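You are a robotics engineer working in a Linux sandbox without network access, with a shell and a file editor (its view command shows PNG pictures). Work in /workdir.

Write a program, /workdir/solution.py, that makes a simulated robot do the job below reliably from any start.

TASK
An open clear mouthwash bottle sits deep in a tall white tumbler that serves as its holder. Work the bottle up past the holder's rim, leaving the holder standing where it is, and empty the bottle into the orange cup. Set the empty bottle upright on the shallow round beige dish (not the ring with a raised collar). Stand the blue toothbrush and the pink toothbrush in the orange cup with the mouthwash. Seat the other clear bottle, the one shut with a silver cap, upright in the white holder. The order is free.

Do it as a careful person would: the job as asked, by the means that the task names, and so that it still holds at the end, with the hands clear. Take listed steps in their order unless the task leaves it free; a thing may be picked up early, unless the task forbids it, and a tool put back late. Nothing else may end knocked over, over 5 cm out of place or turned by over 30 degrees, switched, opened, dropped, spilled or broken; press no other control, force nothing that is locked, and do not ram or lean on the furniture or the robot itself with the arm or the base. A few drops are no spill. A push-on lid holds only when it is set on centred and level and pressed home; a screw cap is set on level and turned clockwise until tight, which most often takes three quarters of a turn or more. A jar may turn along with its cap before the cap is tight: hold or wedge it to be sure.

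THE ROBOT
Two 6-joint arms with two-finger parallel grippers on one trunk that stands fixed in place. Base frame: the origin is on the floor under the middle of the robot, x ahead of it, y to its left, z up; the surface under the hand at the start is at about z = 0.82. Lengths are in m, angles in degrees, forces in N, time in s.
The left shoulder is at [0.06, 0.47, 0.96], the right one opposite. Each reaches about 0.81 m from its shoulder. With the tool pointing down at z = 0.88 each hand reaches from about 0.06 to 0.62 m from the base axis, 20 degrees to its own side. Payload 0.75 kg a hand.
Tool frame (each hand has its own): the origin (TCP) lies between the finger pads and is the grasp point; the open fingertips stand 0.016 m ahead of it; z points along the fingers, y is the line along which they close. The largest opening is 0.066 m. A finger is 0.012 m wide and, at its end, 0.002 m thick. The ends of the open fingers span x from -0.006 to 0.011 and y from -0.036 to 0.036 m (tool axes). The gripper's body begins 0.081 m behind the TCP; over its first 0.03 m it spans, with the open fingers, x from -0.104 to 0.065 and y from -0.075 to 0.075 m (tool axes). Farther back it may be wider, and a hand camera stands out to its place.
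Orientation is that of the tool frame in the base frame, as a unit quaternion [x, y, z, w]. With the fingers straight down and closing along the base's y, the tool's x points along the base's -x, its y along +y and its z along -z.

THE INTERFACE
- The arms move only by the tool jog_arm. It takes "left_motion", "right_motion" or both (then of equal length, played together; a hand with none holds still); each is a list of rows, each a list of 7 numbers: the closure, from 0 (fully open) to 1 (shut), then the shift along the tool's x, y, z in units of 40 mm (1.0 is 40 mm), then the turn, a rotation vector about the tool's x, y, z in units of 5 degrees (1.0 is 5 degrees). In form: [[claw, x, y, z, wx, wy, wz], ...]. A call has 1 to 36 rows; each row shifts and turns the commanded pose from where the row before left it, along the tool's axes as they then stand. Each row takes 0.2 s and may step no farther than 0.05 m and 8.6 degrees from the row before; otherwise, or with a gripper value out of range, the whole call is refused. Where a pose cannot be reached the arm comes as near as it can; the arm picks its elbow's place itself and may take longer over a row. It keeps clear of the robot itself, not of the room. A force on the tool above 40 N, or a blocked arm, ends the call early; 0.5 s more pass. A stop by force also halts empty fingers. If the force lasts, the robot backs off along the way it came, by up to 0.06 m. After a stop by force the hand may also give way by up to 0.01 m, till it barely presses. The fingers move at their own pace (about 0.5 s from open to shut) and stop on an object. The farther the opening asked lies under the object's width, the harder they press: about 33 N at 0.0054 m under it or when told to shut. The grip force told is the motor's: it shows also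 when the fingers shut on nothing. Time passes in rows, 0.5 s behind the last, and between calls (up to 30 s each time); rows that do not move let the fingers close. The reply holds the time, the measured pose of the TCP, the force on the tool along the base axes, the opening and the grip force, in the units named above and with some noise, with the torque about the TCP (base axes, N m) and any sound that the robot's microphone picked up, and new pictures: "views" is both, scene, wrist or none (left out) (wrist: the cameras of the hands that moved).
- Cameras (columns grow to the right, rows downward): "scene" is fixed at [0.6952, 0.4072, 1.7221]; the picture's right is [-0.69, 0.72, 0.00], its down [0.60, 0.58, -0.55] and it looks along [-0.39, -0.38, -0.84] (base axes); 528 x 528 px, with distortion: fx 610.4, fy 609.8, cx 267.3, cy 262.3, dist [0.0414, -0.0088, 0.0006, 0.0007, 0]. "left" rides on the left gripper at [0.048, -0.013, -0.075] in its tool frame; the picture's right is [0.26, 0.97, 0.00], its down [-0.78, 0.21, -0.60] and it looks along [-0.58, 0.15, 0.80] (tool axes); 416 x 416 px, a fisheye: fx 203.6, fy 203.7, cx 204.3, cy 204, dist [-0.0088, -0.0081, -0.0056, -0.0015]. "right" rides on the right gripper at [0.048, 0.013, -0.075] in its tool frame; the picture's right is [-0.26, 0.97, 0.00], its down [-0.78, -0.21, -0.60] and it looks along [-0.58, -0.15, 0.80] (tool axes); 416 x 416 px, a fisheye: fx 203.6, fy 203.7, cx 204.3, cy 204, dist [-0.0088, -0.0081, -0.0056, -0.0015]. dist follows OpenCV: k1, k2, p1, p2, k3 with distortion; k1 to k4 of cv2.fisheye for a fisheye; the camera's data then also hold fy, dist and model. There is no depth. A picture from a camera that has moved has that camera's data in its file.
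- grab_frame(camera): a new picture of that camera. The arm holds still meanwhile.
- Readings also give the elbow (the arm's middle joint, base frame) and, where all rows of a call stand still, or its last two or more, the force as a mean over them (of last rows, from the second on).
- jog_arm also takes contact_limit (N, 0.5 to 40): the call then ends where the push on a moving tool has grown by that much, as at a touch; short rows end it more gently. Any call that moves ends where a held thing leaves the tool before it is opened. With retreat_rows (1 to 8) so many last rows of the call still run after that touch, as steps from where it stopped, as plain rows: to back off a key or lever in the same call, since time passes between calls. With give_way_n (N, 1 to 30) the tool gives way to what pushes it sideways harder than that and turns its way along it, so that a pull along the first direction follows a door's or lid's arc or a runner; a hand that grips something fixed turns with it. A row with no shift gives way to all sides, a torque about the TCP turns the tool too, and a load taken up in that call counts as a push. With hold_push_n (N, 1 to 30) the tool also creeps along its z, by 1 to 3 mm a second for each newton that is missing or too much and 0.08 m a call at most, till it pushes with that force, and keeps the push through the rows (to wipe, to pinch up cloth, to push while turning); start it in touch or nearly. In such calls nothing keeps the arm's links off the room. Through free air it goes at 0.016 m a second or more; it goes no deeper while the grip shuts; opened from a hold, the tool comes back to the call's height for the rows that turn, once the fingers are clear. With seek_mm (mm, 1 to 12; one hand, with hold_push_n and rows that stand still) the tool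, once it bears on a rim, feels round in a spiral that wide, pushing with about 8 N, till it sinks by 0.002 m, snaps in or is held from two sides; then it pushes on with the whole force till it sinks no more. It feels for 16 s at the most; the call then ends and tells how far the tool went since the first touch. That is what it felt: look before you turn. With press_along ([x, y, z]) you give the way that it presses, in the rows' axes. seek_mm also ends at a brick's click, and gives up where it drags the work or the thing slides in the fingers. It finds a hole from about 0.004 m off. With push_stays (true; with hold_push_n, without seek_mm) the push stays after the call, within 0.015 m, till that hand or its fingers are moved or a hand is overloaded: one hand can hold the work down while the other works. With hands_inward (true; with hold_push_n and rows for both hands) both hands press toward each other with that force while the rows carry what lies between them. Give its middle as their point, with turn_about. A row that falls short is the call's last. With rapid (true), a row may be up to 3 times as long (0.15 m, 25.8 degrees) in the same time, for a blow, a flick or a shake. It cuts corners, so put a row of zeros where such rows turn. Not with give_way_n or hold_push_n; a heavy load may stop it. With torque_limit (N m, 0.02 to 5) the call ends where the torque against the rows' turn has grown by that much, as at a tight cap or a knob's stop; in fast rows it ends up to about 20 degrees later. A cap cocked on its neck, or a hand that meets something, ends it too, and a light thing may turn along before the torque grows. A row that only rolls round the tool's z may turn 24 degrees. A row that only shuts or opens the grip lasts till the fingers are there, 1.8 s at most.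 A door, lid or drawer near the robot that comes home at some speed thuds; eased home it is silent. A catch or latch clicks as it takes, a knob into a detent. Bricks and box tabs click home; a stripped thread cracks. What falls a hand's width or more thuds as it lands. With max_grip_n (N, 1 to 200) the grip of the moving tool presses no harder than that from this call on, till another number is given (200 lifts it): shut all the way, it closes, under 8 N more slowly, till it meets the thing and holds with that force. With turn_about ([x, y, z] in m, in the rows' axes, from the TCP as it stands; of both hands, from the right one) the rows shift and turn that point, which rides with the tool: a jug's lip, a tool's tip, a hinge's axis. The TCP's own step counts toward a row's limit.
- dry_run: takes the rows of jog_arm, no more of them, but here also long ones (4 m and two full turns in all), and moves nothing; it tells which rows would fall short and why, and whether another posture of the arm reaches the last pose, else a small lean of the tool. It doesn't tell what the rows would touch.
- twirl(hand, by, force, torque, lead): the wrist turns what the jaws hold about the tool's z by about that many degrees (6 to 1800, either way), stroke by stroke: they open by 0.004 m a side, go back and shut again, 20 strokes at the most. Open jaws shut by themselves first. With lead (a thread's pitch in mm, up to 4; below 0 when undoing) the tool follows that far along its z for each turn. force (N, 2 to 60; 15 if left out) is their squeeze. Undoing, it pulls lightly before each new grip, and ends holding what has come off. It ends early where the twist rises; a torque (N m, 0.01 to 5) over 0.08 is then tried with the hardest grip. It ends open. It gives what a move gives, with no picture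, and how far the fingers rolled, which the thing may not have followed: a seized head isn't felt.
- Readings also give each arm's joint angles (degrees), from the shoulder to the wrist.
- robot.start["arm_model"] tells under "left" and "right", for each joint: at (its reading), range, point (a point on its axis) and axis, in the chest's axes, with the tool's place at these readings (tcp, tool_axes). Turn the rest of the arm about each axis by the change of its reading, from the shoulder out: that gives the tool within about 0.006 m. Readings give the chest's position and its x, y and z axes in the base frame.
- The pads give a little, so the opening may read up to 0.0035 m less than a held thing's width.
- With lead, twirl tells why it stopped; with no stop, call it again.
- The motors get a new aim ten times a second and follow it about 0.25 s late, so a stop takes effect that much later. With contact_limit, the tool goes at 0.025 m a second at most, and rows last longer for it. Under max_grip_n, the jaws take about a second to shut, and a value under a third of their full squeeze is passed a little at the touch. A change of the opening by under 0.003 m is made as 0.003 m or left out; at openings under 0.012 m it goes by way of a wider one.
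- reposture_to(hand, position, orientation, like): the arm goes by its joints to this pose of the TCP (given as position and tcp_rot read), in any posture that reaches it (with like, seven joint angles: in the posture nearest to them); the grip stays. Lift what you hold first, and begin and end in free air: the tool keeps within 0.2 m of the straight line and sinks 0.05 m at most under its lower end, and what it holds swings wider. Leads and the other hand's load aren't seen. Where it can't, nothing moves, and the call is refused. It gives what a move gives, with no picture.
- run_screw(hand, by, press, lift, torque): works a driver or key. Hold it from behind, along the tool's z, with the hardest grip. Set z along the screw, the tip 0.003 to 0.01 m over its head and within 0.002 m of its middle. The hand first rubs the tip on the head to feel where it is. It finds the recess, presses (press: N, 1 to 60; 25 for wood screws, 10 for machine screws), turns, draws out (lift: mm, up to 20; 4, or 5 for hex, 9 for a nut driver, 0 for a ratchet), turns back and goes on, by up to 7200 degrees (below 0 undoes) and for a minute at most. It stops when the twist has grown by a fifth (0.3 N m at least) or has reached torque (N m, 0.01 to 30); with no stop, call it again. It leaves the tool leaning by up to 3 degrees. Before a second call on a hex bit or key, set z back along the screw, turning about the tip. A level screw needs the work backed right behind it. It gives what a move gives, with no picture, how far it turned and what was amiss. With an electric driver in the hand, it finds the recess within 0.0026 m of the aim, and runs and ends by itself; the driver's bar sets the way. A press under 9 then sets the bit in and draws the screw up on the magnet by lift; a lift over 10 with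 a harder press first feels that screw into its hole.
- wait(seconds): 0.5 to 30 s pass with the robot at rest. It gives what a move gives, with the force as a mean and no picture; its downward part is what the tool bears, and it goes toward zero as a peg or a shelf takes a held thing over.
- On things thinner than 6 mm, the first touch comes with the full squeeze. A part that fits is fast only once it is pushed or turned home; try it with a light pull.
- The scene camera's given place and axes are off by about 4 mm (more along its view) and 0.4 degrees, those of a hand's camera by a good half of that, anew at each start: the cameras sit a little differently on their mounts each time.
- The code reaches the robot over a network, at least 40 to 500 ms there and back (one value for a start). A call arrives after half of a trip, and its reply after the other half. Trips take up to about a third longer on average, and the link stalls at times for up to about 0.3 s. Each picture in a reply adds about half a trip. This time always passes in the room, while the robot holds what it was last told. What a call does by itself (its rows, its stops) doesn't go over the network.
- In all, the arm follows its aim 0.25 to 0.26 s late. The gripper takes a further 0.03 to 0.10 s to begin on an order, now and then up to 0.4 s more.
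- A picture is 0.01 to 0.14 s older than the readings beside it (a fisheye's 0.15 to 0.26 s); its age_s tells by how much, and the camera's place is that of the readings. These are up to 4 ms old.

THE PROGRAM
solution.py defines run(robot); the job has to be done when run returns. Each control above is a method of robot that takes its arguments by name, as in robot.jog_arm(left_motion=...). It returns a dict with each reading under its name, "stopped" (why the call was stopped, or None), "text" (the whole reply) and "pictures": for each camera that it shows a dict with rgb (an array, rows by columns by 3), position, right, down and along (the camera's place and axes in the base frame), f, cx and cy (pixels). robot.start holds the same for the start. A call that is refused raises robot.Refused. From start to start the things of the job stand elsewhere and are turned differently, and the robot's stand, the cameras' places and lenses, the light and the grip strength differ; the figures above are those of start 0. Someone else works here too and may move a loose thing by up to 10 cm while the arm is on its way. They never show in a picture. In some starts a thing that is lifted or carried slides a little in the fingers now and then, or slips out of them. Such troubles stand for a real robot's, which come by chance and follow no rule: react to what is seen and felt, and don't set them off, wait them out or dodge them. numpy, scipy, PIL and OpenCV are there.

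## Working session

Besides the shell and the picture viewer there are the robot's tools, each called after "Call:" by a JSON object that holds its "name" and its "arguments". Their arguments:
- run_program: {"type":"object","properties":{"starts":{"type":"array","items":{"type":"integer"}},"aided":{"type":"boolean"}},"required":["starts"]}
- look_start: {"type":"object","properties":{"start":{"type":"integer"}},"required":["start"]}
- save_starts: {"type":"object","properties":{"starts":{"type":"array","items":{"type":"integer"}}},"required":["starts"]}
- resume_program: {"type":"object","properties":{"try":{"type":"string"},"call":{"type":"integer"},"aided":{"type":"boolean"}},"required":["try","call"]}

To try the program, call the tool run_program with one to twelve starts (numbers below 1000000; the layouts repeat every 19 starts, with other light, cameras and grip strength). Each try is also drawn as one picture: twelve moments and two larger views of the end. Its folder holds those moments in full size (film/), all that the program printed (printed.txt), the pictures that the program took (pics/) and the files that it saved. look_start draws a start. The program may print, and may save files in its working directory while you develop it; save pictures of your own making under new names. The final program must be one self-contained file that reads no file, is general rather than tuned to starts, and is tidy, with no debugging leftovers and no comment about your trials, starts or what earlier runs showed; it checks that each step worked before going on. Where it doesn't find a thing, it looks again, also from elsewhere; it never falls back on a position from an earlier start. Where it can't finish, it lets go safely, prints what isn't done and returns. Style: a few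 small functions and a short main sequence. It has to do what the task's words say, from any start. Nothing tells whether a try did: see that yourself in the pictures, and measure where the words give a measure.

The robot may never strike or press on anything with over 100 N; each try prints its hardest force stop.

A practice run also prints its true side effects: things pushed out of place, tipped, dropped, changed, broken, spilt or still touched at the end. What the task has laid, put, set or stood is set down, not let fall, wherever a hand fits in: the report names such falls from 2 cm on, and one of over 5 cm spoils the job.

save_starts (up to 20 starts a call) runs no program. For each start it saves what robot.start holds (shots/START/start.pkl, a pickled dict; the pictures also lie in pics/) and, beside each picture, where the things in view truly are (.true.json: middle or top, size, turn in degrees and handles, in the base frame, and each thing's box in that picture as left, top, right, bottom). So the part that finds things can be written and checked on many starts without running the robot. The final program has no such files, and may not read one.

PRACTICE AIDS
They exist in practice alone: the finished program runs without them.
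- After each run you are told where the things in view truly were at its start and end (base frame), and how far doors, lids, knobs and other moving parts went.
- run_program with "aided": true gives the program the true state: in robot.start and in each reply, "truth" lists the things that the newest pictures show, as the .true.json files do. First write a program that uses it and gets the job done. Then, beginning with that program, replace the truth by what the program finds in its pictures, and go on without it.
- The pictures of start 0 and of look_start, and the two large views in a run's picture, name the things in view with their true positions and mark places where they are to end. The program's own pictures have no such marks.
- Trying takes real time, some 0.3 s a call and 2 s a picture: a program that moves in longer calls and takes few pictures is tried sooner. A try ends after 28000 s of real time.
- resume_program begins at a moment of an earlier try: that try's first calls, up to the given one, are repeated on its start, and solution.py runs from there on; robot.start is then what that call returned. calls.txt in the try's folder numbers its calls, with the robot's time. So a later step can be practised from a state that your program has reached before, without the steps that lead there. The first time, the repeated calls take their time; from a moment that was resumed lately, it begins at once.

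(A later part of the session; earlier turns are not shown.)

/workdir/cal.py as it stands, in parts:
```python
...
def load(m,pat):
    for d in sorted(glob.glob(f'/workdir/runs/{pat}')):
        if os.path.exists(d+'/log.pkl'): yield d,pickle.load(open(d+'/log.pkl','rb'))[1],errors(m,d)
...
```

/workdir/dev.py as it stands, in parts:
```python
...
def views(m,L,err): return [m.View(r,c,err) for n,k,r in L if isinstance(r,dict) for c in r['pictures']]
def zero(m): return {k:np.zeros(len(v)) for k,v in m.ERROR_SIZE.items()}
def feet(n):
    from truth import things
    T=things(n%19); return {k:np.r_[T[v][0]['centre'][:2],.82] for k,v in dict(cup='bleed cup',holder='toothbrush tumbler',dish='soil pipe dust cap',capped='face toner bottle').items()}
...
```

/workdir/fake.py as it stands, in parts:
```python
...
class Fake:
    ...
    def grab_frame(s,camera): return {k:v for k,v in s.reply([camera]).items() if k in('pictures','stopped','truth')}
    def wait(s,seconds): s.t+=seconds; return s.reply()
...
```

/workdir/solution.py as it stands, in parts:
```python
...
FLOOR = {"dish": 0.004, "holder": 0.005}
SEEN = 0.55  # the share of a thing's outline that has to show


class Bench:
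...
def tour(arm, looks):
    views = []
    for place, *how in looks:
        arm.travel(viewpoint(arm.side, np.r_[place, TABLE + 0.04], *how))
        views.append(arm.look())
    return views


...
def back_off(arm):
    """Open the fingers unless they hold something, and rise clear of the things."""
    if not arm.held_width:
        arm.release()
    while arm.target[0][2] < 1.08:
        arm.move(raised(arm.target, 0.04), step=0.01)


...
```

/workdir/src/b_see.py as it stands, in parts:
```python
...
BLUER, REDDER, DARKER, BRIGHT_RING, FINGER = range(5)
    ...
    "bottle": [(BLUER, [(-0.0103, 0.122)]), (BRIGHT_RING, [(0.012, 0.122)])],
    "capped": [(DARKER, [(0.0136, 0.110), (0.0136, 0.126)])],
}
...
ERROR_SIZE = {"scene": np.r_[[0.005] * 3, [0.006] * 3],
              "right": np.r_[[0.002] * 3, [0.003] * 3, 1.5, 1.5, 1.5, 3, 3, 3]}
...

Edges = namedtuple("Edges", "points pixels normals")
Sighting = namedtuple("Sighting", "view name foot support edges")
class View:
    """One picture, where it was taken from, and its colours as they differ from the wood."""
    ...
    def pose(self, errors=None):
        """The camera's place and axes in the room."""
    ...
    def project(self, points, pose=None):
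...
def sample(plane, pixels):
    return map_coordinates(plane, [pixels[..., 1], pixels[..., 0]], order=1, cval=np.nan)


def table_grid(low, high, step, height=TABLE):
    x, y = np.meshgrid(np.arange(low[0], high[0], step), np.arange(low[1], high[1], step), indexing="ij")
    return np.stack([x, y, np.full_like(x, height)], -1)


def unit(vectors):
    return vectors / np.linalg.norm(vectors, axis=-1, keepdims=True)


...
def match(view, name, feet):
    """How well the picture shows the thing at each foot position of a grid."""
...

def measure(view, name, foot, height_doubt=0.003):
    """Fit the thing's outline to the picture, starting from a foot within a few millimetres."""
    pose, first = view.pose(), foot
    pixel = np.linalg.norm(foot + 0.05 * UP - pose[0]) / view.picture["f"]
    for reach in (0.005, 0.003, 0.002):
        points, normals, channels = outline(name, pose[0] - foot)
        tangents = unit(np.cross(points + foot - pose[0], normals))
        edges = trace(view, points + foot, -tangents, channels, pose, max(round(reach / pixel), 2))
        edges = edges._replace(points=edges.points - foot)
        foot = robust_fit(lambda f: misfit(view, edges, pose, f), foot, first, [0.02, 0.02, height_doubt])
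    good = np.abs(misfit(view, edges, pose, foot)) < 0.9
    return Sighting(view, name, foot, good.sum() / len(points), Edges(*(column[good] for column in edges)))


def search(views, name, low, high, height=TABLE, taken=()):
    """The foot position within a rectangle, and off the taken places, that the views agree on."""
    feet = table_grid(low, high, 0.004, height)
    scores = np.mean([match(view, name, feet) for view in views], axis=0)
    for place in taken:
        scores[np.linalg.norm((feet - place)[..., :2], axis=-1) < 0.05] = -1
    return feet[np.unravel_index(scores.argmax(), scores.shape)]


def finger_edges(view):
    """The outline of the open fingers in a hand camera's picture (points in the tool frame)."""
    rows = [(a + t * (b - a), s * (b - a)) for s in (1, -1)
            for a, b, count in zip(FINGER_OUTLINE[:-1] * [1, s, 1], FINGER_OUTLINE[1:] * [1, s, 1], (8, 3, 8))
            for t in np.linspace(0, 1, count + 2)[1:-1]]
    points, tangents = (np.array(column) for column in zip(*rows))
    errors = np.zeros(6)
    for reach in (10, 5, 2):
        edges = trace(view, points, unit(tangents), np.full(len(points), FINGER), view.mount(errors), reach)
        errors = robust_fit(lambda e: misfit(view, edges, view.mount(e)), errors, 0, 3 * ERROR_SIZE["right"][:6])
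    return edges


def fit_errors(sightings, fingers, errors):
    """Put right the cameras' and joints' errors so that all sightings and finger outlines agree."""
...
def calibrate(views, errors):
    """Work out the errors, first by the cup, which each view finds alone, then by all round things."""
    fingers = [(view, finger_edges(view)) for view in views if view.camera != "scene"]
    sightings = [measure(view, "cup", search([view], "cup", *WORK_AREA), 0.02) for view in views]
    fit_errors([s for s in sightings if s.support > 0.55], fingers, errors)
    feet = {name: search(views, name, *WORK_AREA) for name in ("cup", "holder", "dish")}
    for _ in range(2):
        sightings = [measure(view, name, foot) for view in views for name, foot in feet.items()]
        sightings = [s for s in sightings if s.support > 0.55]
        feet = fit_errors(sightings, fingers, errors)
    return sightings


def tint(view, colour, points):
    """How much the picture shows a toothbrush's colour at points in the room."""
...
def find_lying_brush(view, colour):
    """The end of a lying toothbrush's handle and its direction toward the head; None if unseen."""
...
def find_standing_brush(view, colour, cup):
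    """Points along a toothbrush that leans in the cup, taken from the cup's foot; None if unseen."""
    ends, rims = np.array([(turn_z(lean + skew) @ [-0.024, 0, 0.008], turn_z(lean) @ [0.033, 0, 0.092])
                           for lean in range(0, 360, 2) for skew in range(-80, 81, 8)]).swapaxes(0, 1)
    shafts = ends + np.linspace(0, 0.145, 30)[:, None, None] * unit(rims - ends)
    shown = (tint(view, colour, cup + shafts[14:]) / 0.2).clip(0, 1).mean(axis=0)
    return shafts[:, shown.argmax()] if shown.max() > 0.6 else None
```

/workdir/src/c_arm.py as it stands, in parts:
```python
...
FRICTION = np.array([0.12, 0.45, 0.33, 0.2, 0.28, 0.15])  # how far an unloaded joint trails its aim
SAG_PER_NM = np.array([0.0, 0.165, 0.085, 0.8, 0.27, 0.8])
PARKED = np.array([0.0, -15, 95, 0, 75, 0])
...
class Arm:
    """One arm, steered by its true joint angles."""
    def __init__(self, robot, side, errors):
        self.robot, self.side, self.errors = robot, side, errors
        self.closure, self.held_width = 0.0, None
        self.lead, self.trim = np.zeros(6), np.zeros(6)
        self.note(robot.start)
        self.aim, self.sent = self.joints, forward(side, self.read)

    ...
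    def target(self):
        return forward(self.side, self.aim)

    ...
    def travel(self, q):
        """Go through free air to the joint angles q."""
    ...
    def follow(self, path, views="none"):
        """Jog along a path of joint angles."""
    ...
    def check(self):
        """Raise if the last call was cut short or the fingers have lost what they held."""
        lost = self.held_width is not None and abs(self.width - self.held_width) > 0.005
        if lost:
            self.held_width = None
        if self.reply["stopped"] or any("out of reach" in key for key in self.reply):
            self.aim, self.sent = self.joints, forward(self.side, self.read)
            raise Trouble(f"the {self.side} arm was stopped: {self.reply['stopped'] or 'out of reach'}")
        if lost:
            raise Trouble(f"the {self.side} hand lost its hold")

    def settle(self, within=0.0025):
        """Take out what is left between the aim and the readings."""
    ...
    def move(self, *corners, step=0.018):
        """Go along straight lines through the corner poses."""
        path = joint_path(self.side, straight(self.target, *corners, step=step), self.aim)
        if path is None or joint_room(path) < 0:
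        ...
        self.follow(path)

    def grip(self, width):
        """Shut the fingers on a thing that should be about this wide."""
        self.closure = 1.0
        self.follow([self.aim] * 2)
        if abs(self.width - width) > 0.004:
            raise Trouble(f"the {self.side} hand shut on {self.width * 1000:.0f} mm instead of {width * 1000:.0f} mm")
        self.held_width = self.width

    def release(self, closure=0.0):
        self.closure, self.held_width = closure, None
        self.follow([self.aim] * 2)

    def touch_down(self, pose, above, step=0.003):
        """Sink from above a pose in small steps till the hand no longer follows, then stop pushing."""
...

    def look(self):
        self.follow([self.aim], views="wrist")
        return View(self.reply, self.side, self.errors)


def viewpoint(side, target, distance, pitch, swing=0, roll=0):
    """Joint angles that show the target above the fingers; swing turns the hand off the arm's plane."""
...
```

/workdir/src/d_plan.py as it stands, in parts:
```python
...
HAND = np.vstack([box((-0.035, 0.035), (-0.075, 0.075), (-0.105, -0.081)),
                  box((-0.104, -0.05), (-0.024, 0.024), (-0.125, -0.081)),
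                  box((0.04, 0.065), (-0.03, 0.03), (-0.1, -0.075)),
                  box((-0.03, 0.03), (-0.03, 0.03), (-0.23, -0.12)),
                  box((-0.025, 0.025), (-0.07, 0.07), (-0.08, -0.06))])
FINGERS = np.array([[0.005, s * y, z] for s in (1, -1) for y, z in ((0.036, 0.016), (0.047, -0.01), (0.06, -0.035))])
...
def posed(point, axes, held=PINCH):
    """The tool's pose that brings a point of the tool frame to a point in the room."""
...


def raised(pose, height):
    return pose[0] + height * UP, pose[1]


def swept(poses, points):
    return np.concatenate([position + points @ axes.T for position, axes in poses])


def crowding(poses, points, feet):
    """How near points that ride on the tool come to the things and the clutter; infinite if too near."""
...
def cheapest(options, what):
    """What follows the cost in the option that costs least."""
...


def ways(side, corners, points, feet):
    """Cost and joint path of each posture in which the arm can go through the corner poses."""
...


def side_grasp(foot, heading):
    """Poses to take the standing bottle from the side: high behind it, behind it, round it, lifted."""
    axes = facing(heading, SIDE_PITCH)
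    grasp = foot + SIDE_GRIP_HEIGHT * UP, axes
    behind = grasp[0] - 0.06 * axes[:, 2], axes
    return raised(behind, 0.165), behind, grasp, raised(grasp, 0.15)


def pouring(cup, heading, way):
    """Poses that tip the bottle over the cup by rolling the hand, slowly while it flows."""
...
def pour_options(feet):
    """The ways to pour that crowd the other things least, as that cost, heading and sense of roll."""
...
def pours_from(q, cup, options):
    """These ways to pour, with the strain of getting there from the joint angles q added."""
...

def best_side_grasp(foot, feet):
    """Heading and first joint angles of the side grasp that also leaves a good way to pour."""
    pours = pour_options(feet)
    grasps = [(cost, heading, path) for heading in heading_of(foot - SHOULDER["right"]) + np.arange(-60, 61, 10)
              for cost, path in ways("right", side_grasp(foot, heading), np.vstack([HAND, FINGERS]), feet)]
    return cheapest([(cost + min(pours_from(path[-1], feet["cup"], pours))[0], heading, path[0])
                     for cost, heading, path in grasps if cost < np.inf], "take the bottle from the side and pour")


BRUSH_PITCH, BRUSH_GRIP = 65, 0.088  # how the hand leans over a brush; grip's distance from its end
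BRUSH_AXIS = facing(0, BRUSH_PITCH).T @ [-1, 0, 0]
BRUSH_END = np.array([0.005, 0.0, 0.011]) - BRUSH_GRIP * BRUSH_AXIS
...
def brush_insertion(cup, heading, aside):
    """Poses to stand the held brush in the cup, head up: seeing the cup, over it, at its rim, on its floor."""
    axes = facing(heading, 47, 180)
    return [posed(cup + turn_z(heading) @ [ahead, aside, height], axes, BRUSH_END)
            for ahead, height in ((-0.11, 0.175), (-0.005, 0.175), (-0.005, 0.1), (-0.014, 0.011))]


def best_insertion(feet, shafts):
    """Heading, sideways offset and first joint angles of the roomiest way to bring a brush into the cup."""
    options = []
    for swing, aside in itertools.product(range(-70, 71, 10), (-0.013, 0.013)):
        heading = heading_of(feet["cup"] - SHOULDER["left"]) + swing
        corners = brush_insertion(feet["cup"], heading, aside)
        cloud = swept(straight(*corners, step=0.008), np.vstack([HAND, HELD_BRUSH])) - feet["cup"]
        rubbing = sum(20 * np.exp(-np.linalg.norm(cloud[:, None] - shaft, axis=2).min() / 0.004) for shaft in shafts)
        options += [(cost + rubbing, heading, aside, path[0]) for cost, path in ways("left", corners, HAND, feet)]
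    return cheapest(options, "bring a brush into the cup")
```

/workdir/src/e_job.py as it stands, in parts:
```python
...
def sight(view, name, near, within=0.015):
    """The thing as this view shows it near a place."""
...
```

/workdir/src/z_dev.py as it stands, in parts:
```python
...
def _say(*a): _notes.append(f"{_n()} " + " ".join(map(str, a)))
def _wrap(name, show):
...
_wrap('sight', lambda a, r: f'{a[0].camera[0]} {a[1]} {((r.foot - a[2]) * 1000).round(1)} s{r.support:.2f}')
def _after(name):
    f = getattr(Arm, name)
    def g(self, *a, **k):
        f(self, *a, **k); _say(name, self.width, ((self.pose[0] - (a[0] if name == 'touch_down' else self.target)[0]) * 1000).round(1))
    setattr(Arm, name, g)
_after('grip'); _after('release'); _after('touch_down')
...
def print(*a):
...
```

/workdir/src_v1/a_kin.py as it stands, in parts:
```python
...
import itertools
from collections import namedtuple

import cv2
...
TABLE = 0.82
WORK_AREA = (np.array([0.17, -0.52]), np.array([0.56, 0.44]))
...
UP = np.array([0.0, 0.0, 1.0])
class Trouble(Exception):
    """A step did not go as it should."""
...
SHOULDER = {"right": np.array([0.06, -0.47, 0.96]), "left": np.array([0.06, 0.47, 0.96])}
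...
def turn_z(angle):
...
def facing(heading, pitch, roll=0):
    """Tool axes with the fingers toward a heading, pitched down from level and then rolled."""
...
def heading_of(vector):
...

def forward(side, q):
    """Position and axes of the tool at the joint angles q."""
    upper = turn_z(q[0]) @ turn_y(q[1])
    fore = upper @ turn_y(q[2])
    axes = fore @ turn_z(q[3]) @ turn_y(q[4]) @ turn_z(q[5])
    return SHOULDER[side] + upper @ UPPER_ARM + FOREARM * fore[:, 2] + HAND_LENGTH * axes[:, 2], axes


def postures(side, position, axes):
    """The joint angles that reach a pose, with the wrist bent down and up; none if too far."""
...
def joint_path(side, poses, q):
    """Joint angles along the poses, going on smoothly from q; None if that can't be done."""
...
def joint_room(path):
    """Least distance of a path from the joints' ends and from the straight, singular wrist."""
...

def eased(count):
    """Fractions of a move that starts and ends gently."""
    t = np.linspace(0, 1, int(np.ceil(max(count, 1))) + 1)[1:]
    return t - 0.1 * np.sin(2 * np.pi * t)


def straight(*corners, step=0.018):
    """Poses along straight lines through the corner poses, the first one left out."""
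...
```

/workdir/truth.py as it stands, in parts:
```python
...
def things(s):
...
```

View /workdir/v/a.png

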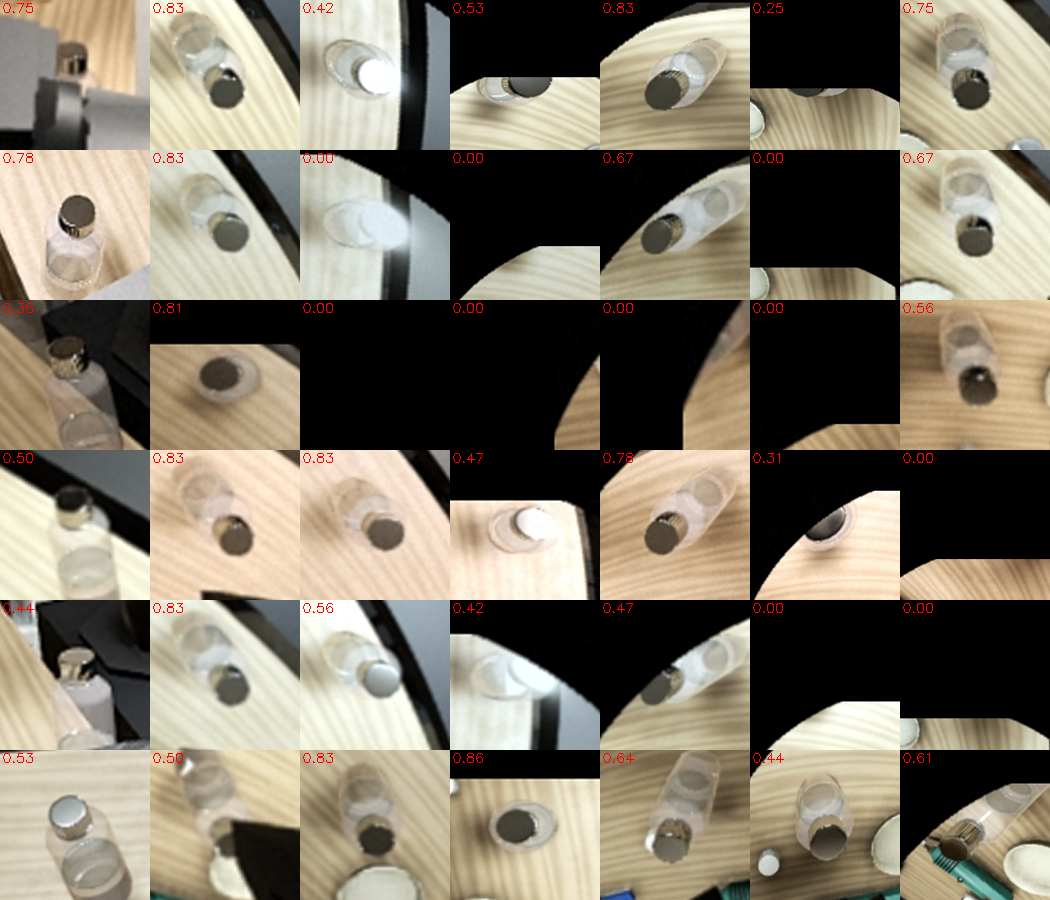

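```bash
cd /workdir && cat > t19.py <<'E'
import numpy as np, dev, cal, cv2, copy, itertools
m=dev.lib()
d,L,e=next(cal.load(m,'010*27')); e=dev.zero(m); V=dev.views(m,L[:25],e)
base={s:[v for v in V if v.camera==s][0] for s in('left','right')}
def cover(side,look,G):
    v=copy.copy(base[side]); v.joints=m.viewpoint(side,np.r_[look[0],.86],*look[1:]); u=v.project(G)
    ok=cv2.erode(np.isfinite(v.channels[0]).astype(np.uint8),np.ones((13,13)),borderValue=0).astype(float)
    ray=m.unit(v.pose()[0]-G)
    return (np.nan_to_num(m.sample(ok,u))>.5)&(ray[...,2]>np.cos(np.radians(50))),v.joints
def show(S,h):
    G=m.table_grid([.17,-.52],[.57,.45],.04,h); c=sum(cover(s,l,G)[0].astype(int) for s in S for l in S[s])
    print('\n'.join(f'{G[i,0,0]:.2f} '+' '.join(map(str,r)) for i,r in enumerate(c)))
if __name__=='__main__':
    show(m.SURVEY,.945)
    S={'right':[((.24,-.4),.44,85,0,0),((.25,-.22),.44,85,-15,0),((.36,-.3),.42,75,25,0),((.34,-.06),.40,80,0,-45)],'left':[((0.33, 0.22), 0.38, 85, 0, 0), ((0.34, 0.02), 0.38, 80, 0, 45)]}
    for s in S:
        for l in S[s]: q=m.viewpoint(s,np.r_[l[0],.86],*l[1:]); print(q.round(),m.forward(s,q)[0].round(2))
    show(S,.945); show(S,.825)
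E
python t19.py
```

```text
0.17 0 0 1 1 1 2 2 2 3 3 3 2 1 2 2 2 2 2 1 1 0 0 0 0 0
0.21 1 1 1 1 1 2 2 2 3 3 3 2 0 2 2 2 2 2 1 0 0 0 0 0 0
0.25 1 1 1 1 2 2 2 3 3 3 2 1 0 1 2 3 2 2 2 1 1 1 1 1 0
0.29 1 1 1 2 2 2 2 3 2 2 2 2 2 1 3 3 2 1 2 1 1 1 1 1 1
0.33 1 1 2 2 2 2 2 3 2 2 3 2 2 2 2 2 1 1 2 1 1 1 1 1 1
0.37 1 1 2 2 2 2 2 3 3 2 3 3 3 2 2 2 1 2 1 1 1 1 1 1 1
0.41 1 2 2 2 2 2 2 3 3 2 3 3 2 2 2 3 2 2 2 1 1 1 1 1 1
0.45 1 2 2 2 2 2 3 3 2 2 2 3 2 2 2 3 2 2 2 1 1 1 1 1 1
0.49 1 2 1 1 2 2 3 2 2 2 2 1 2 2 2 1 2 2 2 1 0 0 1 1 1
0.53 1 1 1 1 1 1 1 1 2 2 1 1 2 2 1 1 1 1 2 1 0 0 1 1 1
[ 14. -38.  92.   1. 121.  -7.] [ 0.18 -0.44  1.21]
[ 55. -18.  79.  -2. 115.  17.] [ 0.2  -0.27  1.21]
[  6. -24.  93.  11. 101. -46.] [ 0.3  -0.41  1.18]
[ 51.  12.  53.   1. 105. -49.] [ 0.33 -0.13  1.17]
[-40.  -9.  83.  -0. 102.   2.] [0.3  0.27 1.15]
[-54.  21.  44.  -1. 105.  49.] [0.33 0.09 1.15]
0.17 2 2 2 3 3 3 3 3 4 4 4 3 1 3 2 2 2 2 1 1 0 0 0 0 0
0.21 2 2 3 3 3 3 3 4 4 4 4 2 0 1 2 2 3 2 1 0 0 1 1 0 0
0.25 2 3 3 3 3 3 2 3 3 3 2 2 0 1 3 3 3 2 2 1 1 1 1 1 1
0.29 3 3 3 3 3 3 2 3 2 3 3 2 2 2 2 2 3 1 2 1 1 1 1 1 1
0.33 3 3 3 3 3 3 2 3 2 3 3 3 3 2 2 2 2 2 1 1 1 1 1 1 1
0.37 2 3 3 3 3 3 3 3 3 4 3 3 3 3 2 2 3 2 1 1 1 1 1 1 1
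0.41 2 3 3 3 2 2 3 4 3 4 3 3 3 3 3 3 3 2 2 1 1 1 1 1 1
0.45 3 3 3 3 2 2 3 4 3 2 3 3 3 2 3 3 3 2 2 1 1 1 1 1 1
0.49 2 3 3 2 2 2 1 3 2 2 2 1 2 2 1 2 2 2 2 1 0 0 1 1 1
0.53 1 1 1 1 0 1 1 2 2 1 1 2 2 2 1 1 2 2 2 1 0 0 1 1 1
0.17 2 2 2 3 3 3 4 4 4 5 5 5 6 6 4 4 3 1 2 1 0 0 0 0 0
0.21 2 2 3 3 3 3 5 5 5 5 5 5 6 6 3 3 2 3 3 2 2 1 1 1 1
0.25 3 3 3 3 3 3 4 5 5 5 6 6 4 4 4 4 2 2 3 2 2 1 1 1 1
0.29 3 3 3 3 3 3 4 4 4 4 4 3 3 3 3 3 3 2 2 2 2 1 1 1 1
0.33 3 3 3 3 3 3 4 4 4 4 3 3 3 2 2 3 3 3 2 2 2 1 1 1 1
0.37 3 3 3 3 3 3 5 4 4 4 4 3 3 3 2 3 3 3 3 2 2 1 1 1 1
0.41 3 3 3 3 3 3 5 5 4 4 4 4 4 3 3 4 3 3 3 2 2 1 1 1 1
0.45 3 3 3 3 3 3 5 5 5 4 4 4 4 4 4 4 4 3 3 3 1 1 1 1 1
0.49 3 3 3 3 2 2 5 5 5 5 4 5 5 4 4 4 4 3 3 3 1 1 1 1 1
0.53 3 3 3 2 2 2 4 4 4 4 5 5 4 4 4 4 2 2 3 3 1 1 1 1 1
```

```bash
cd /workdir && cat > t20.py <<'E'
import numpy as np, dev, cal, cv2
m=dev.lib()
def wet(v,cup):
    pts=cup+np.array([m.turn_z(a)@[r,0,.09] for r in(.008,.016,.024) for a in range(0,360,30)]); u=v.project(pts)
    r,g,b=(m.sample(p,u) for p in cv2.split(v.rgb/v.wood)); ray=m.unit(v.pose()[0]-cup-[0,0,.09])
    return f"{np.degrees(np.arccos(ray[2])):.0f}d "+str(np.percentile(b/(r+10),[25,50,75,90]).round(2))
for pat,ii in(('010*25',(190,215)),('008*',(197,)),('009*',()),('010*24',())):
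  for d,L,e in cal.load(m,pat):
    cup=dev.feet(int(d.split('start')[1]))['cup']
    for i in ii: v=m.View(L[i-1][2],'left',e); print('full',wet(v,m.sight(v,'cup',cup).foot))
    for V in ([dev.views(m,L[:25],e)]+([dev.views(m,L[150:166],e)] if pat in('010*24','009*') else [])):
      print([wet(v,m.sight(v,'cup',cup).foot) for v in V if m.unit(v.pose()[0]-cup-[0,0,.09])[2]>.8])
E
python t20.py
```

```text
full 9d [0.75 0.84 0.94 1.2 ]
full 11d [0.68 0.88 1.04 1.7 ]
['35d [0.04 0.08 0.15 0.23]', '36d [0.2  0.24 0.26 0.3 ]']
full 12d [0.62 0.89 0.96 1.04]
['31d [0.02 0.03 0.04 0.05]', '24d [0.04 0.06 0.15 0.25]']
['30d [0.03 0.04 0.05 0.06]', '15d [0.04 0.06 0.31 0.45]', '33d [0.06 0.1  0.18 0.25]', '33d [0.12 0.18 0.22 0.26]']
['30d [0.04 0.06 0.26 0.85]', '14d [0.32 0.78 0.89 0.92]']
['34d [0.03 0.05 0.07 0.1 ]', '13d [0.03 0.05 0.28 0.56]', '28d [0.03 0.05 0.05 0.16]', '25d [0.06 0.08 0.1  0.15]']
['34d [0.03 0.05 0.15 0.72]', '13d [0.52 0.91 0.99 1.03]']
```

```bash
cd /workdir && python - <<'E'
p='src/a_kin.py'; s=open(p).read()
s=s.replace("from collections import namedtuple\n","from collections import Counter, namedtuple\nfrom functools import partial\n")
s=s.replace('''def eased(count):''','''def posture(side, pose):
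    """The joint angles that reach a pose with the most room to spare."""
    best = max(postures(side, *pose), key=joint_room, default=None)
    if best is None or joint_room(best) < 2:
        raise Trouble(f"the {side} arm can't reach there")
    return best


def eased(count):''')
s=s.replace('''def forward(side, q):''','''def raised(pose, height):
    return pose[0] + height * UP, pose[1]


def drawn_back(pose, distance):
    return pose[0] - distance * pose[1][:, 2], pose[1]


def forward(side, q):''')
open(p,'w').write(s.rstrip()+'\n')

p='src/b_see.py'; s=open(p).read()
s=s.replace('"capped": [(DARKER, [(0.0136, 0.110), (0.0136, 0.126)])],','"capped": [(DARKER, [(0.0134, 0.125)])],')
s=s.replace('def measure(view, name, foot, height_doubt=0.003):','def measure(view, name, foot, height_doubt=0.001):')
s=s.replace('scores = np.mean([match(view, name, feet) for view in views], axis=0)','scores = np.sum([match(view, name, feet).clip(0) ** 2 for view in views], axis=0)')
s=s.replace("s.support > 0.55","s.support > SEEN")
s=s.replace('''Edges = namedtuple''','''SEEN = 0.55  # the share of a thing's outline that has to show

Edges = namedtuple''')
s=s.replace('''def finger_edges(view):''','''def sight(view, name, near):
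    """The thing as this view shows it close to a place."""
    return measure(view, name, search([view], name, near[:2] - 0.016, near[:2] + 0.017, near[2]))


def find(views, name, taken, height=TABLE):
    """The foot of a thing that at least two views show at the same place; None if there is none."""
    foot = search(views, name, *WORK_AREA, height, taken)
    feet = [s.foot[:2] for s in (measure(view, name, foot) for view in views) if s.support > SEEN]
    return np.r_[np.median(feet, axis=0), TABLE] if len(feet) >= 2 else None


def holds_liquid(view, cup):
    """Whether a look from above shows a pale surface in the cup rather than its orange floor."""
    pixels = view.project(cup + [turn_z(a) @ [r, 0, 0.09] for r in (0.008, 0.016) for a in range(0, 360, 30)])
    red, _, blue = (sample(plane, pixels) for plane in cv2.split(view.rgb / view.wood))
    return np.median(blue / (red + 10)) > 0.45


def finger_edges(view):''')
s=s.replace('''        sightings = [measure(view, name, foot) for view in views for name, foot in feet.items()]''','''        sightings = [measure(view, name, foot, 0.003) for view in views for name, foot in feet.items()]''')
s=s.replace('''        feet = fit_errors(sightings, fingers, errors)
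    return sightings
''','''        feet = fit_errors(sightings, fingers, errors)
    seen = Counter(s.view.camera for s in sightings)
    if min(seen["left"], seen["right"]) < 6:
        raise Trouble("the pictures of the table don't agree")
''')
open(p,'w').write(s)

p='src/c_arm.py'; s=open(p).read()
s=s.replace('''        self.closure, self.held_width = 0.0, None
''','''        self.closure, self.held_width, self.taken_at = 0.0, None, None
''')
s=s.replace('''            self.aim, self.sent = self.joints, forward(self.side, self.read)
            raise''','''            self.aim, self.sent, self.lead = self.joints, forward(self.side, self.read), np.zeros(6)
            raise''')
i=s.index('    def grip('); j=s.index('    def release')
s=s[:i]+'''    def grip(self, width):
        """Shut the fingers on a thing that should be about this wide; tell whether it is."""
        self.closure = 1.0
        self.follow([self.aim] * 2)
        if abs(self.width - width) < 0.003:
            self.held_width, self.taken_at = self.width, self.aim
        return self.held_width is not None

'''+s[j:]
s=s.replace('''    def look(self):''','''    def back_off(self):
        """Open the fingers unless they hold something, and rise clear of the things."""
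        if not self.held_width:
            self.release()
        for _ in range(7):
            path = joint_path(self.side, straight(self.target, raised(self.target, 0.04), step=0.01), self.aim)
            if self.target[0][2] > TABLE + 0.26 or path is None or joint_room(path) < 0:
                return
            self.follow(path)

    def put_back(self):
        """Set what is held down where it was taken."""
        pose = forward(self.side, self.taken_at)
        self.travel(joint_path(self.side, straight(pose, raised(pose, 0.14)), self.taken_at)[-1])
        self.touch_down(pose, 0.012, step=0.002)
        self.release(self.closure - 0.5 if self.held_width < 0.01 else 0)
        self.move(raised(self.target, 0.03), step=0.01)

    def look(self):''')
s=s.replace("self.closure - 0.5 if self.held_width < 0.01 else 0","max(0.6 - self.held_width / 0.04, 0)")
open(p,'w').write(s)

p='src/d_plan.py'; s=open(p).read()
s=s.replace('''def raised(pose, height):
    return pose[0] + height * UP, pose[1]


''','')
s=s.replace("behind = grasp[0] - 0.06 * axes[:, 2], axes","behind = drawn_back(grasp, 0.06)")
i=s.index('def best_side_grasp'); j=s.index('BRUSH_PITCH, BRUSH_GRIP')
s=s[:i]+'''def side_grasps(foot, feet):
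    """Cost, heading and joint path of each way to take the bottle from the side, or to leave it so."""
    return [(cost, heading, path) for heading in heading_of(foot - SHOULDER["right"]) + np.arange(-60, 61, 10)
            for cost, path in ways("right", side_grasp(foot, heading), np.vstack([HAND, FINGERS]), feet)
            if cost < np.inf]


def best_side_grasp(foot, feet):
    """Heading and joint path of the side grasp that also leaves a good way to pour."""
    pours = pour_options(feet)
    return cheapest([(cost + min(pours_from(path[-1], feet["cup"], pours))[0], heading, path)
                     for cost, heading, path in side_grasps(foot, feet)], "take the bottle from the side and pour")


def over(point, pitch):
    """The right hand's pose to pinch at a point from above."""
    return posed(point, facing(heading_of(point - SHOULDER["right"]), pitch))


def carrying_pitch(*points):
    """The steepest pitch at which the right hand reaches the points and the space above them."""
    for pitch in range(75, 40, -5):
        arms = [postures("right", *over(point + lift * UP, pitch))[:1] for point in points for lift in (0, 0.145)]
        if all(q and joint_room(q) > 10 and q[0][2] > 35 for q in arms):
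            return pitch
    raise Trouble("the right arm can't reach there")


'''+s[j:]
s=s.replace('''    return [posed(cup + turn_z(heading) @ [ahead, aside, height], axes, BRUSH_END)
            for ahead, height in ((-0.11, 0.175), (-0.005, 0.175), (-0.005, 0.1), (-0.014, 0.011))]''','''    ends = (-0.15, -0.03, 0.16), (-0.005, aside, 0.175), (-0.005, aside, 0.1), (-0.014, aside, 0.011)
    return [posed(cup + turn_z(heading) @ end, axes, BRUSH_END) for end in ends]''')
s=s.replace("options += [(cost + rubbing, heading, aside, path[0])","options += [(cost + rubbing, heading, aside, path)").replace("Heading, sideways offset and first joint angles","Heading, sideways offset and joint path")
open(p,'w').write(s)
E
cat > src/e_job.py <<'E'


# ---------------------------------------------------------------- keeping track

# Looks over the table, as (x and y looked at, distance, pitch, swing, roll).
SURVEY = {"right": [((0.24, -0.4), 0.44, 85, 0, 0), ((0.36, -0.3), 0.42, 75, 25, 0),
                    ((0.25, -0.22), 0.44, 85, -15, 0), ((0.37, -0.06), 0.40, 75, 0, -45)],
          "left": [((0.35, 0.22), 0.38, 80, 0, 0), ((0.37, 0.02), 0.38, 75, 0, 45)]}
SLANTED = {"right": [((0.37, -0.08), 0.33, 70, -35, 0), ((0.37, -0.04), 0.32, 55, 20, 40),
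                     ((0.36, 0.0), 0.34, 45, -10, -40)],
           "left": [((0.37, 0.0), 0.32, 55, -20, -40), ((0.37, 0.02), 0.32, 65, 35, 0)]}
FLOOR = {"table": 0.0, "dish": 0.004, "holder": 0.005}
CALLED = {"cup": "the orange cup", "holder": "the white holder", "dish": "the beige dish",
          "bottle": "the open bottle", "capped": "the capped bottle"}


class Bench:
    """The robot, its errors, and what is known of the things on the table."""

    def __init__(self, robot):
        self.robot = robot
        self.errors = {camera: np.zeros(len(size)) for camera, size in ERROR_SIZE.items()}
        self.right, self.left = Arm(robot, "right", self.errors), Arm(robot, "left", self.errors)
        self.feet, self.stands_on, self.brushes_in_cup = {}, {"bottle": "holder"}, {}
        self.calibrated = self.poured = False

    def foot(self, name):
        if name not in self.feet:
            raise Trouble(f"{CALLED[name]} is not to be seen")
        return self.feet[name]

    def see(self, view, name):
        """Measure a thing anew where it was last seen; a faint outline counts only if it hasn't moved."""
        before = self.foot(name)
        found = sight(view, name, before)
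        if found.support < (0.35 if np.linalg.norm(found.foot - before) < 0.004 else SEEN):
            raise Trouble(f"{CALLED[name]} is not where it should be")
        self.feet[name] = np.r_[found.foot[:2], before[2]]

    def stand(self, name, foot):
        """Note where a bottle stands, and on what."""
        place = next((place for place, reach in (("holder", 0.016), ("dish", 0.022))
                      if np.linalg.norm((foot - self.feet[place])[:2]) < reach), "table")
        self.feet[name], self.stands_on[name] = np.r_[foot[:2], TABLE + FLOOR[place]], place

    def obstacles(self, *but):
        return {name: foot for name, foot in self.feet.items() if name not in but}


def look_at(arm, place, *how):
    arm.travel(viewpoint(arm.side, np.r_[place[:2], TABLE + 0.04], *how))
    return arm.look()


def survey(bench, *tours):
    """Pictures of the table from the scene camera and both hands, which end parked."""
    for arm in (bench.left, bench.right):
        arm.travel(PARKED)
    views = [View(bench.robot.grab_frame(camera="scene"), "scene", bench.errors)]
    for arm in (bench.left, bench.right):
        views += [look_at(arm, *look) for tour in tours for look in tour[arm.side]]
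        arm.travel(PARKED)
    return views


def find_things(bench, views):
    """Find everything anew. A bottle that doesn't show is taken to be in or on what it stood in or on."""
    bench.feet = {}
    for name in ("cup", "holder", "dish"):
        foot = find(views, name, bench.feet.values())
        if foot is None:
            raise Trouble(f"{CALLED[name]} is not to be seen")
        bench.feet[name] = foot
    for name in ("capped", "bottle"):
        foot = find(views, name, bench.obstacles("holder", "dish").values(), TABLE + 0.002)
        last = bench.stands_on.pop(name, None)
        if foot is not None or last in bench.feet:
            bench.stand(name, bench.feet[last] if foot is None else foot)


def let_go(bench):
    """Bring both hands up empty; what they hold goes back where it was."""
    for arm in (bench.left, bench.right):
        arm.back_off()
        if arm.held_width:
            arm.put_back()
            arm.back_off()


def look_round(bench):
    let_go(bench)
    views = survey(bench, SURVEY, SLANTED)
    if not bench.calibrated:
        calibrate(views, bench.errors)
        for arm in (bench.left, bench.right):
            arm.aim = arm.joints
        bench.calibrated = True
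    find_things(bench, views)


# ---------------------------------------------------------------- the steps

GRIP_HEIGHT = {"bottle": 0.133, "capped": 0.118}
GRIP_WIDTH = {"bottle": 0.0215, "capped": 0.0265, "body": 0.045, "brush": 0.008}


def home_in(bench, name, heights, pitch):
    """Come down over a thing in stages, measuring it anew at each."""
    for height in heights:
        bench.right.move(over(bench.foot(name) + height * UP, pitch), step=0.015)
        bench.right.settle(0.004)
        bench.see(bench.right.look(), name)


def lift(bench, name, pitch):
    """Take a bottle by its top and draw it straight up."""
    arm, in_holder = bench.right, bench.stands_on[name] == "holder"
    guide, height = ("holder", GRIP_HEIGHT[name] + FLOOR["holder"]) if in_holder else (name, GRIP_HEIGHT[name])
    arm.travel(posture("right", over(bench.foot(guide) + (height + 0.12) * UP, pitch)))
    home_in(bench, guide, (height + 0.12, height + 0.06), pitch)
    grasp = over(bench.foot(guide) + height * UP, pitch)
    arm.move(raised(grasp, 0.025), grasp, step=0.01)
    arm.settle()
    if not arm.grip(GRIP_WIDTH[name]):  # the fingertips may have caught the shoulder
        arm.release(0.3)
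        arm.move(raised(grasp, 0.003))
        if not arm.grip(GRIP_WIDTH[name]):
            raise Trouble(f"{CALLED[name]} is not in the fingers")
    arm.move(raised(grasp, 0.03), step=0.006)
    if in_holder:
        bench.see(arm.look(), "holder")
    arm.move(raised(grasp, 0.14), step=0.012)


def carry(bench, name, place):
    """Stand a bottle on the dish or in the holder."""
    arm, height = bench.right, FLOOR[place] + GRIP_HEIGHT[name]
    if any(other != name and on == place for other, on in bench.stands_on.items()):
        raise Trouble(f"{CALLED[place]} is not free")
    pitch = carrying_pitch(bench.foot(name) + height * UP, bench.foot(place) + height * UP)
    lift(bench, name, pitch)
    home_in(bench, place, (height + 0.14, height + (0.115 if place == "holder" else 0.045)), pitch)
    arm.touch_down(over(bench.foot(place) + height * UP, pitch), 0.015)
    arm.release()
    bench.stand(name, bench.foot(place))
    arm.move(raised(arm.target, 0.03), raised(arm.target, 0.12), step=0.014)
    bench.see(arm.look(), name)


def take_from_side(bench):
    arm = bench.right
    arm.travel(posture("right", over(bench.foot("bottle") + 0.23 * UP, 60)))
    bench.see(arm.look(), "bottle")
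    heading, path = best_side_grasp(bench.foot("bottle"), bench.obstacles("bottle", "dish"))
    _, behind, grasp, lifted = side_grasp(bench.foot("bottle"), heading)
    arm.travel(path[0])
    arm.move(behind)
    arm.settle()
    arm.move(grasp, step=0.01)
    arm.settle()
    if not arm.grip(GRIP_WIDTH["body"]):
        raise Trouble("the open bottle is not in the fingers")
    arm.move(lifted, step=0.012)


def tip_over_cup(bench):
    """Pour while the left hand, which looks on from the side, sees the cup in its place."""
    arm, cup, feet = bench.right, bench.foot("cup"), bench.obstacles("bottle", "dish")
    poses = pouring(cup, *cheapest(pours_from(arm.aim, cup, pour_options(feet)), "pour"))
    arm.move(poses[0], step=0.015)
    seen = sight(bench.left.look(), "cup", cup)
    if seen.support < SEEN or np.linalg.norm(seen.foot - cup) > 0.01:
        raise Trouble("the orange cup is not where it should be")
    path = joint_path("right", poses, arm.aim)
    try:
        for part in np.split(path, [16, 26, 34, 42, 52]):
            arm.follow(part)
            arm.settle(0.004)
        bench.robot.wait(seconds=3)
    finally:
        arm.follow(path[np.abs(path - arm.aim).sum(axis=1).argmin()::-2])


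def leave_on_dish(bench):
    """Set the bottle that is held from the side down on the dish."""
    arm = bench.right
    try:
        arm.travel(posture("right", over(bench.foot("dish") + [-0.09, 0.08, 0.26], 60)))
        bench.see(arm.look(), "dish")
    except Trouble:
        find_things(bench, survey(bench, SURVEY))
    bench.stand("bottle", bench.foot("dish"))
    heading, path = cheapest(side_grasps(bench.foot("bottle"), bench.obstacles("bottle", "dish")), "set the bottle down")
    arm.travel(path[-1])
    arm.touch_down(side_grasp(bench.foot("bottle"), heading)[2], 0.015)
    arm.release()
    behind = drawn_back(arm.target, 0.06)
    arm.move(behind, raised(behind, 0.165), step=0.013)
    arm.travel(posture("right", over(bench.foot("bottle") + 0.23 * UP, 60)))
    bench.see(arm.look(), "bottle")


def pour(bench):
    if bench.stands_on.get("bottle") == "holder":
        raise Trouble("the open bottle is still in the holder")
    bench.left.travel(posture("left", (bench.foot("cup") + [0, 0.33, 0.26], facing(-90, 55))))
    take_from_side(bench)
    tip_over_cup(bench)
    leave_on_dish(bench)
    bench.right.travel(PARKED)
    view = look_at(bench.left, bench.foot("cup"), 0.3, 80)
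    bench.see(view, "cup")
    if not holds_liquid(view, bench.foot("cup")):
        raise Trouble("there is no mouthwash in the cup")
    bench.poured = True


def brush_grasp(view, colour):
    found = find_lying_brush(view, colour)
    if found is None:
        raise Trouble(f"the {colour} toothbrush is not to be seen")
    return posed(found[0], facing(heading_of(-found[1]), BRUSH_PITCH), BRUSH_END)


def pick_brush(arm, colour):
    grasp = brush_grasp(look_at(arm, *SURVEY["left"][0]), colour)
    for _ in range(3):
        arm.travel(posture("left", raised(grasp, 0.09)))
        before, grasp = grasp, brush_grasp(arm.look(), colour)
        if np.linalg.norm(grasp[0] - before[0]) < 0.015:
            break
    arm.closure = 0.5
    arm.touch_down(grasp, 0.008, step=0.002)
    arm.move(raised(arm.target, 0.0012))
    if not arm.grip(GRIP_WIDTH["brush"]):
        raise Trouble(f"the {colour} toothbrush is not in the fingers")
    arm.move(raised(grasp, 0.03), raised(grasp, 0.24), step=0.015)


def stand_brush(bench, colour):
    arm = bench.left
    bench.right.travel(PARKED)
    heading, aside, path = best_insertion(bench.obstacles("dish"), bench.brushes_in_cup.values())
    pick_brush(arm, colour)
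    arm.travel(path[0])
    bench.see(arm.look(), "cup")
    _, high, rim, low = brush_insertion(bench.foot("cup"), heading, aside)
    arm.move(high, rim)
    arm.settle()
    arm.move(low, step=0.01)
    arm.release(0.65)
    arm.move(drawn_back(low, 0.05), step=0.01)
    arm.closure = 0.0
    arm.move(raised(arm.target, 0.13))
    view = arm.look()
    bench.see(view, "cup")
    shafts = {each: find_standing_brush(view, each, bench.foot("cup")) for each in (*bench.brushes_in_cup, colour)}
    bench.brushes_in_cup = {each: shaft for each, shaft in shafts.items() if shaft is not None}
    if colour not in bench.brushes_in_cup:
        raise Trouble(f"the {colour} toothbrush is not standing in the cup")


def still_to_do(bench):
    """The parts of the job that are not done, each with the step that does it."""
    if bench.stands_on.get("bottle") != "dish":
        yield "set the open bottle on the dish", partial(carry, bench, "bottle", "dish")
    if bench.stands_on.get("capped") != "holder":
        yield "seat the capped bottle in the holder", partial(carry, bench, "capped", "holder")
    if not bench.poured:
        yield "empty the open bottle into the cup", partial(pour, bench)
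    for colour in ("blue", "pink"):
        if colour not in bench.brushes_in_cup:
            yield f"stand the {colour} toothbrush in the cup", partial(stand_brush, bench, colour)


def worked(step):
    try:
        step()
        return True
    except Trouble as trouble:
        print(f"Trouble: {trouble}.")
        return False


def run(robot):
    bench, failures, in_order = Bench(robot), Counter(), False
    for _ in range(25):
        if not in_order and not any(worked(partial(look_round, bench)) for _ in range(3)):
            break
        what, step = next((todo for todo in still_to_do(bench) if failures[todo[0]] < 3), (None, None))
        if step is None:
            break
        in_order = worked(step)
        failures[what] += not in_order
    worked(partial(let_go, bench))
    for arm in (bench.left, bench.right):
        worked(partial(arm.travel, PARKED))
    for what, _ in still_to_do(bench):
        print(f"Not done: {what}.")
E
python - <<'E'
p='/workdir/src/z_dev.py'; s=open(p).read()
s=s.replace("        f(self, *a, **k); _say(name,","        r = f(self, *a, **k); _say(name,").replace("* 1000).round(1))\n    setattr","* 1000).round(1)); return r\n    setattr")
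s=s.replace("def _after(name):","""_wrap('find', lambda a, r: f'find {a[1]} {r if r is None else (r[:2] * 1000).round()}')
_wrap('holds_liquid', lambda a, r: f'liquid {r}')
def _after(name):""")
open(p,'w').write(s)
E
cat > smoke.py <<'E'
import fake, sys, os, numpy as np, dev
m=fake.load(); os.chdir('/tmp')
for n in map(int,sys.argv[1:]):
    T=dev.feet(n); f=fake.Fake(m,n)
    m.calibrate=lambda *a:None; m.find=lambda v,name,*a:T.get(name); m.sight=lambda v,name,foot,*a:m.Sighting(v,name,foot,.9,None); m.holds_liquid=lambda *a:True
    m.find_lying_brush=lambda v,c:(T['holder']+[-.06+.1*(c=='pink'),.25,.005],np.array([0,1.,0]))
    m.find_standing_brush=lambda v,c,cup:np.array([.017,.017,.008])+np.outer(np.linspace(0,.145,30),[-.4,-.4,.82])
    if not hasattr(m,'g0'): m.g0=m.Arm.grip
    def grip(a,w): f.held=w; return m.g0(a,w)
    def sd(a,p,*r,**k): a.move(m.raised(p,.03)); a.move(m.raised(p,-.012)); a.move(p)
    m.Arm.grip=grip; m.Arm.touch_down=sd; m.FRICTION[:]=0; m.SAG_PER_NM[:]=0
    m.run(f); print(n,f.n,end='; ',flush=True)
E
./build.sh && time python smoke.py $(seq 0 18)
```

```text
1140 solution.py
0 142; 1 142; 2 142; 3 142; 4 142; 5 142; 6 142; 7 142; 8 142; 9 142; 10 142; 11 142; 12 142; 13 142; 14 142; 15 142; 16 142; 17 142; 18 142; 
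real	1m40.313s
user	1m37.122s
sys	0m4.355s
```

```bash
cd /workdir && cat > t21.py <<'E'
import numpy as np, dev, cal, cv2, copy
m=dev.lib()
d,L,e=next(cal.load(m,'010*27')); e=dev.zero(m); V=dev.views(m,L[:25],e)
base={s:[v for v in V if v.camera==s][0] for s in('left','right')}
def px(side,q,p): v=copy.copy(base[side]); v.joints=q; return v.project(p).round()
for off in([-.09,.08,.26],[-.14,.04,.26],[-.15,-.0,.26],[0,-.16,.26]):
  print(off,[tuple(px('right',m.posture('right',m.over(dev.feet(n)['dish']+off,60)),dev.feet(n)['dish']).astype(int).tolist()) for n in (0,1,2,3,8)])
cup=dev.feet(0)['cup']; q=m.posture('left',m.brush_insertion(cup,-60,.013)[0]); print(px('left',q,cup+np.array([[0,0,0],[0,0,.09]])))
for pat in('008*','009*','010*'):
  for d,L,e in cal.load(m,pat):
    V=dev.views(m,L[:25],e); b=type('b',(),{})(); b=m.Bench.__new__(m.Bench); b.stands_on={}; m.find_things(b,V); F=dev.feet(int(d.split('start')[1])); F['bottle']=F['holder']
    print(d[-8:],{k:((b.feet[k]-F[k])[:2]*1000).round().tolist() for k in b.feet},b.stands_on)
E
python t21.py
```

```text
[-0.09, 0.08, 0.26] [(105, 57), (99, 44), (99, 44), (103, 53), (101, 49)]
[-0.14, 0.04, 0.26] [(116, 85), (101, 74), (99, 72), (111, 82), (107, 79)]
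[-0.15, -0.0, 0.26] [(139, 97), (118, 89), (116, 88), (133, 96), (126, 93)]
[0, -0.16, 0.26] [(284, 32), (273, 57), (284, 32), (285, 30), (282, 41)]
[[177. 139.]
 [180. 114.]]
8_start0 {'cup': [-2.0, 0.0], 'holder': [-2.0, -1.0], 'dish': [-2.0, -1.0], 'capped': [-2.0, -1.0], 'bottle': [-0.0, 2.0]} {'capped': 'table', 'bottle': 'holder'}
_start20 {'cup': [-1.0, 1.0], 'holder': [-2.0, 1.0], 'dish': [-1.0, 0.0], 'capped': [-2.0, 0.0], 'bottle': [-1.0, 4.0]} {'capped': 'table', 'bottle': 'holder'}
_start21 {'cup': [-3.0, 9.0], 'holder': [-4.0, 8.0], 'dish': [-5.0, 8.0], 'capped': [-4.0, 7.0], 'bottle': [-3.0, 9.0]} {'capped': 'table', 'bottle': 'holder'}
_start22 {'cup': [1.0, -2.0], 'holder': [-1.0, -3.0], 'dish': [-2.0, -3.0], 'capped': [-3.0, -4.0]} {'capped': 'table'}
_start24 {'cup': [-1.0, 3.0], 'holder': [-2.0, 2.0], 'dish': [-3.0, 1.0], 'capped': [-3.0, 2.0], 'bottle': [-2.0, 3.0]} {'capped': 'table', 'bottle': 'holder'}
_start25 {'cup': [4.0, -0.0], 'holder': [4.0, -1.0], 'dish': [4.0, -1.0], 'capped': [4.0, -1.0], 'bottle': [5.0, 1.0]} {'capped': 'table', 'bottle': 'holder'}
_start26 {'cup': [3.0, 1.0], 'holder': [3.0, 0.0], 'dish': [2.0, -0.0], 'capped': [2.0, 0.0], 'bottle': [4.0, 0.0]} {'capped': 'table', 'bottle': 'holder'}
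_start27 {'cup': [1.0, -1.0], 'holder': [1.0, -2.0], 'dish': [0.0, -2.0], 'capped': [269.0, 122.0]} {'capped': 'table'}
```

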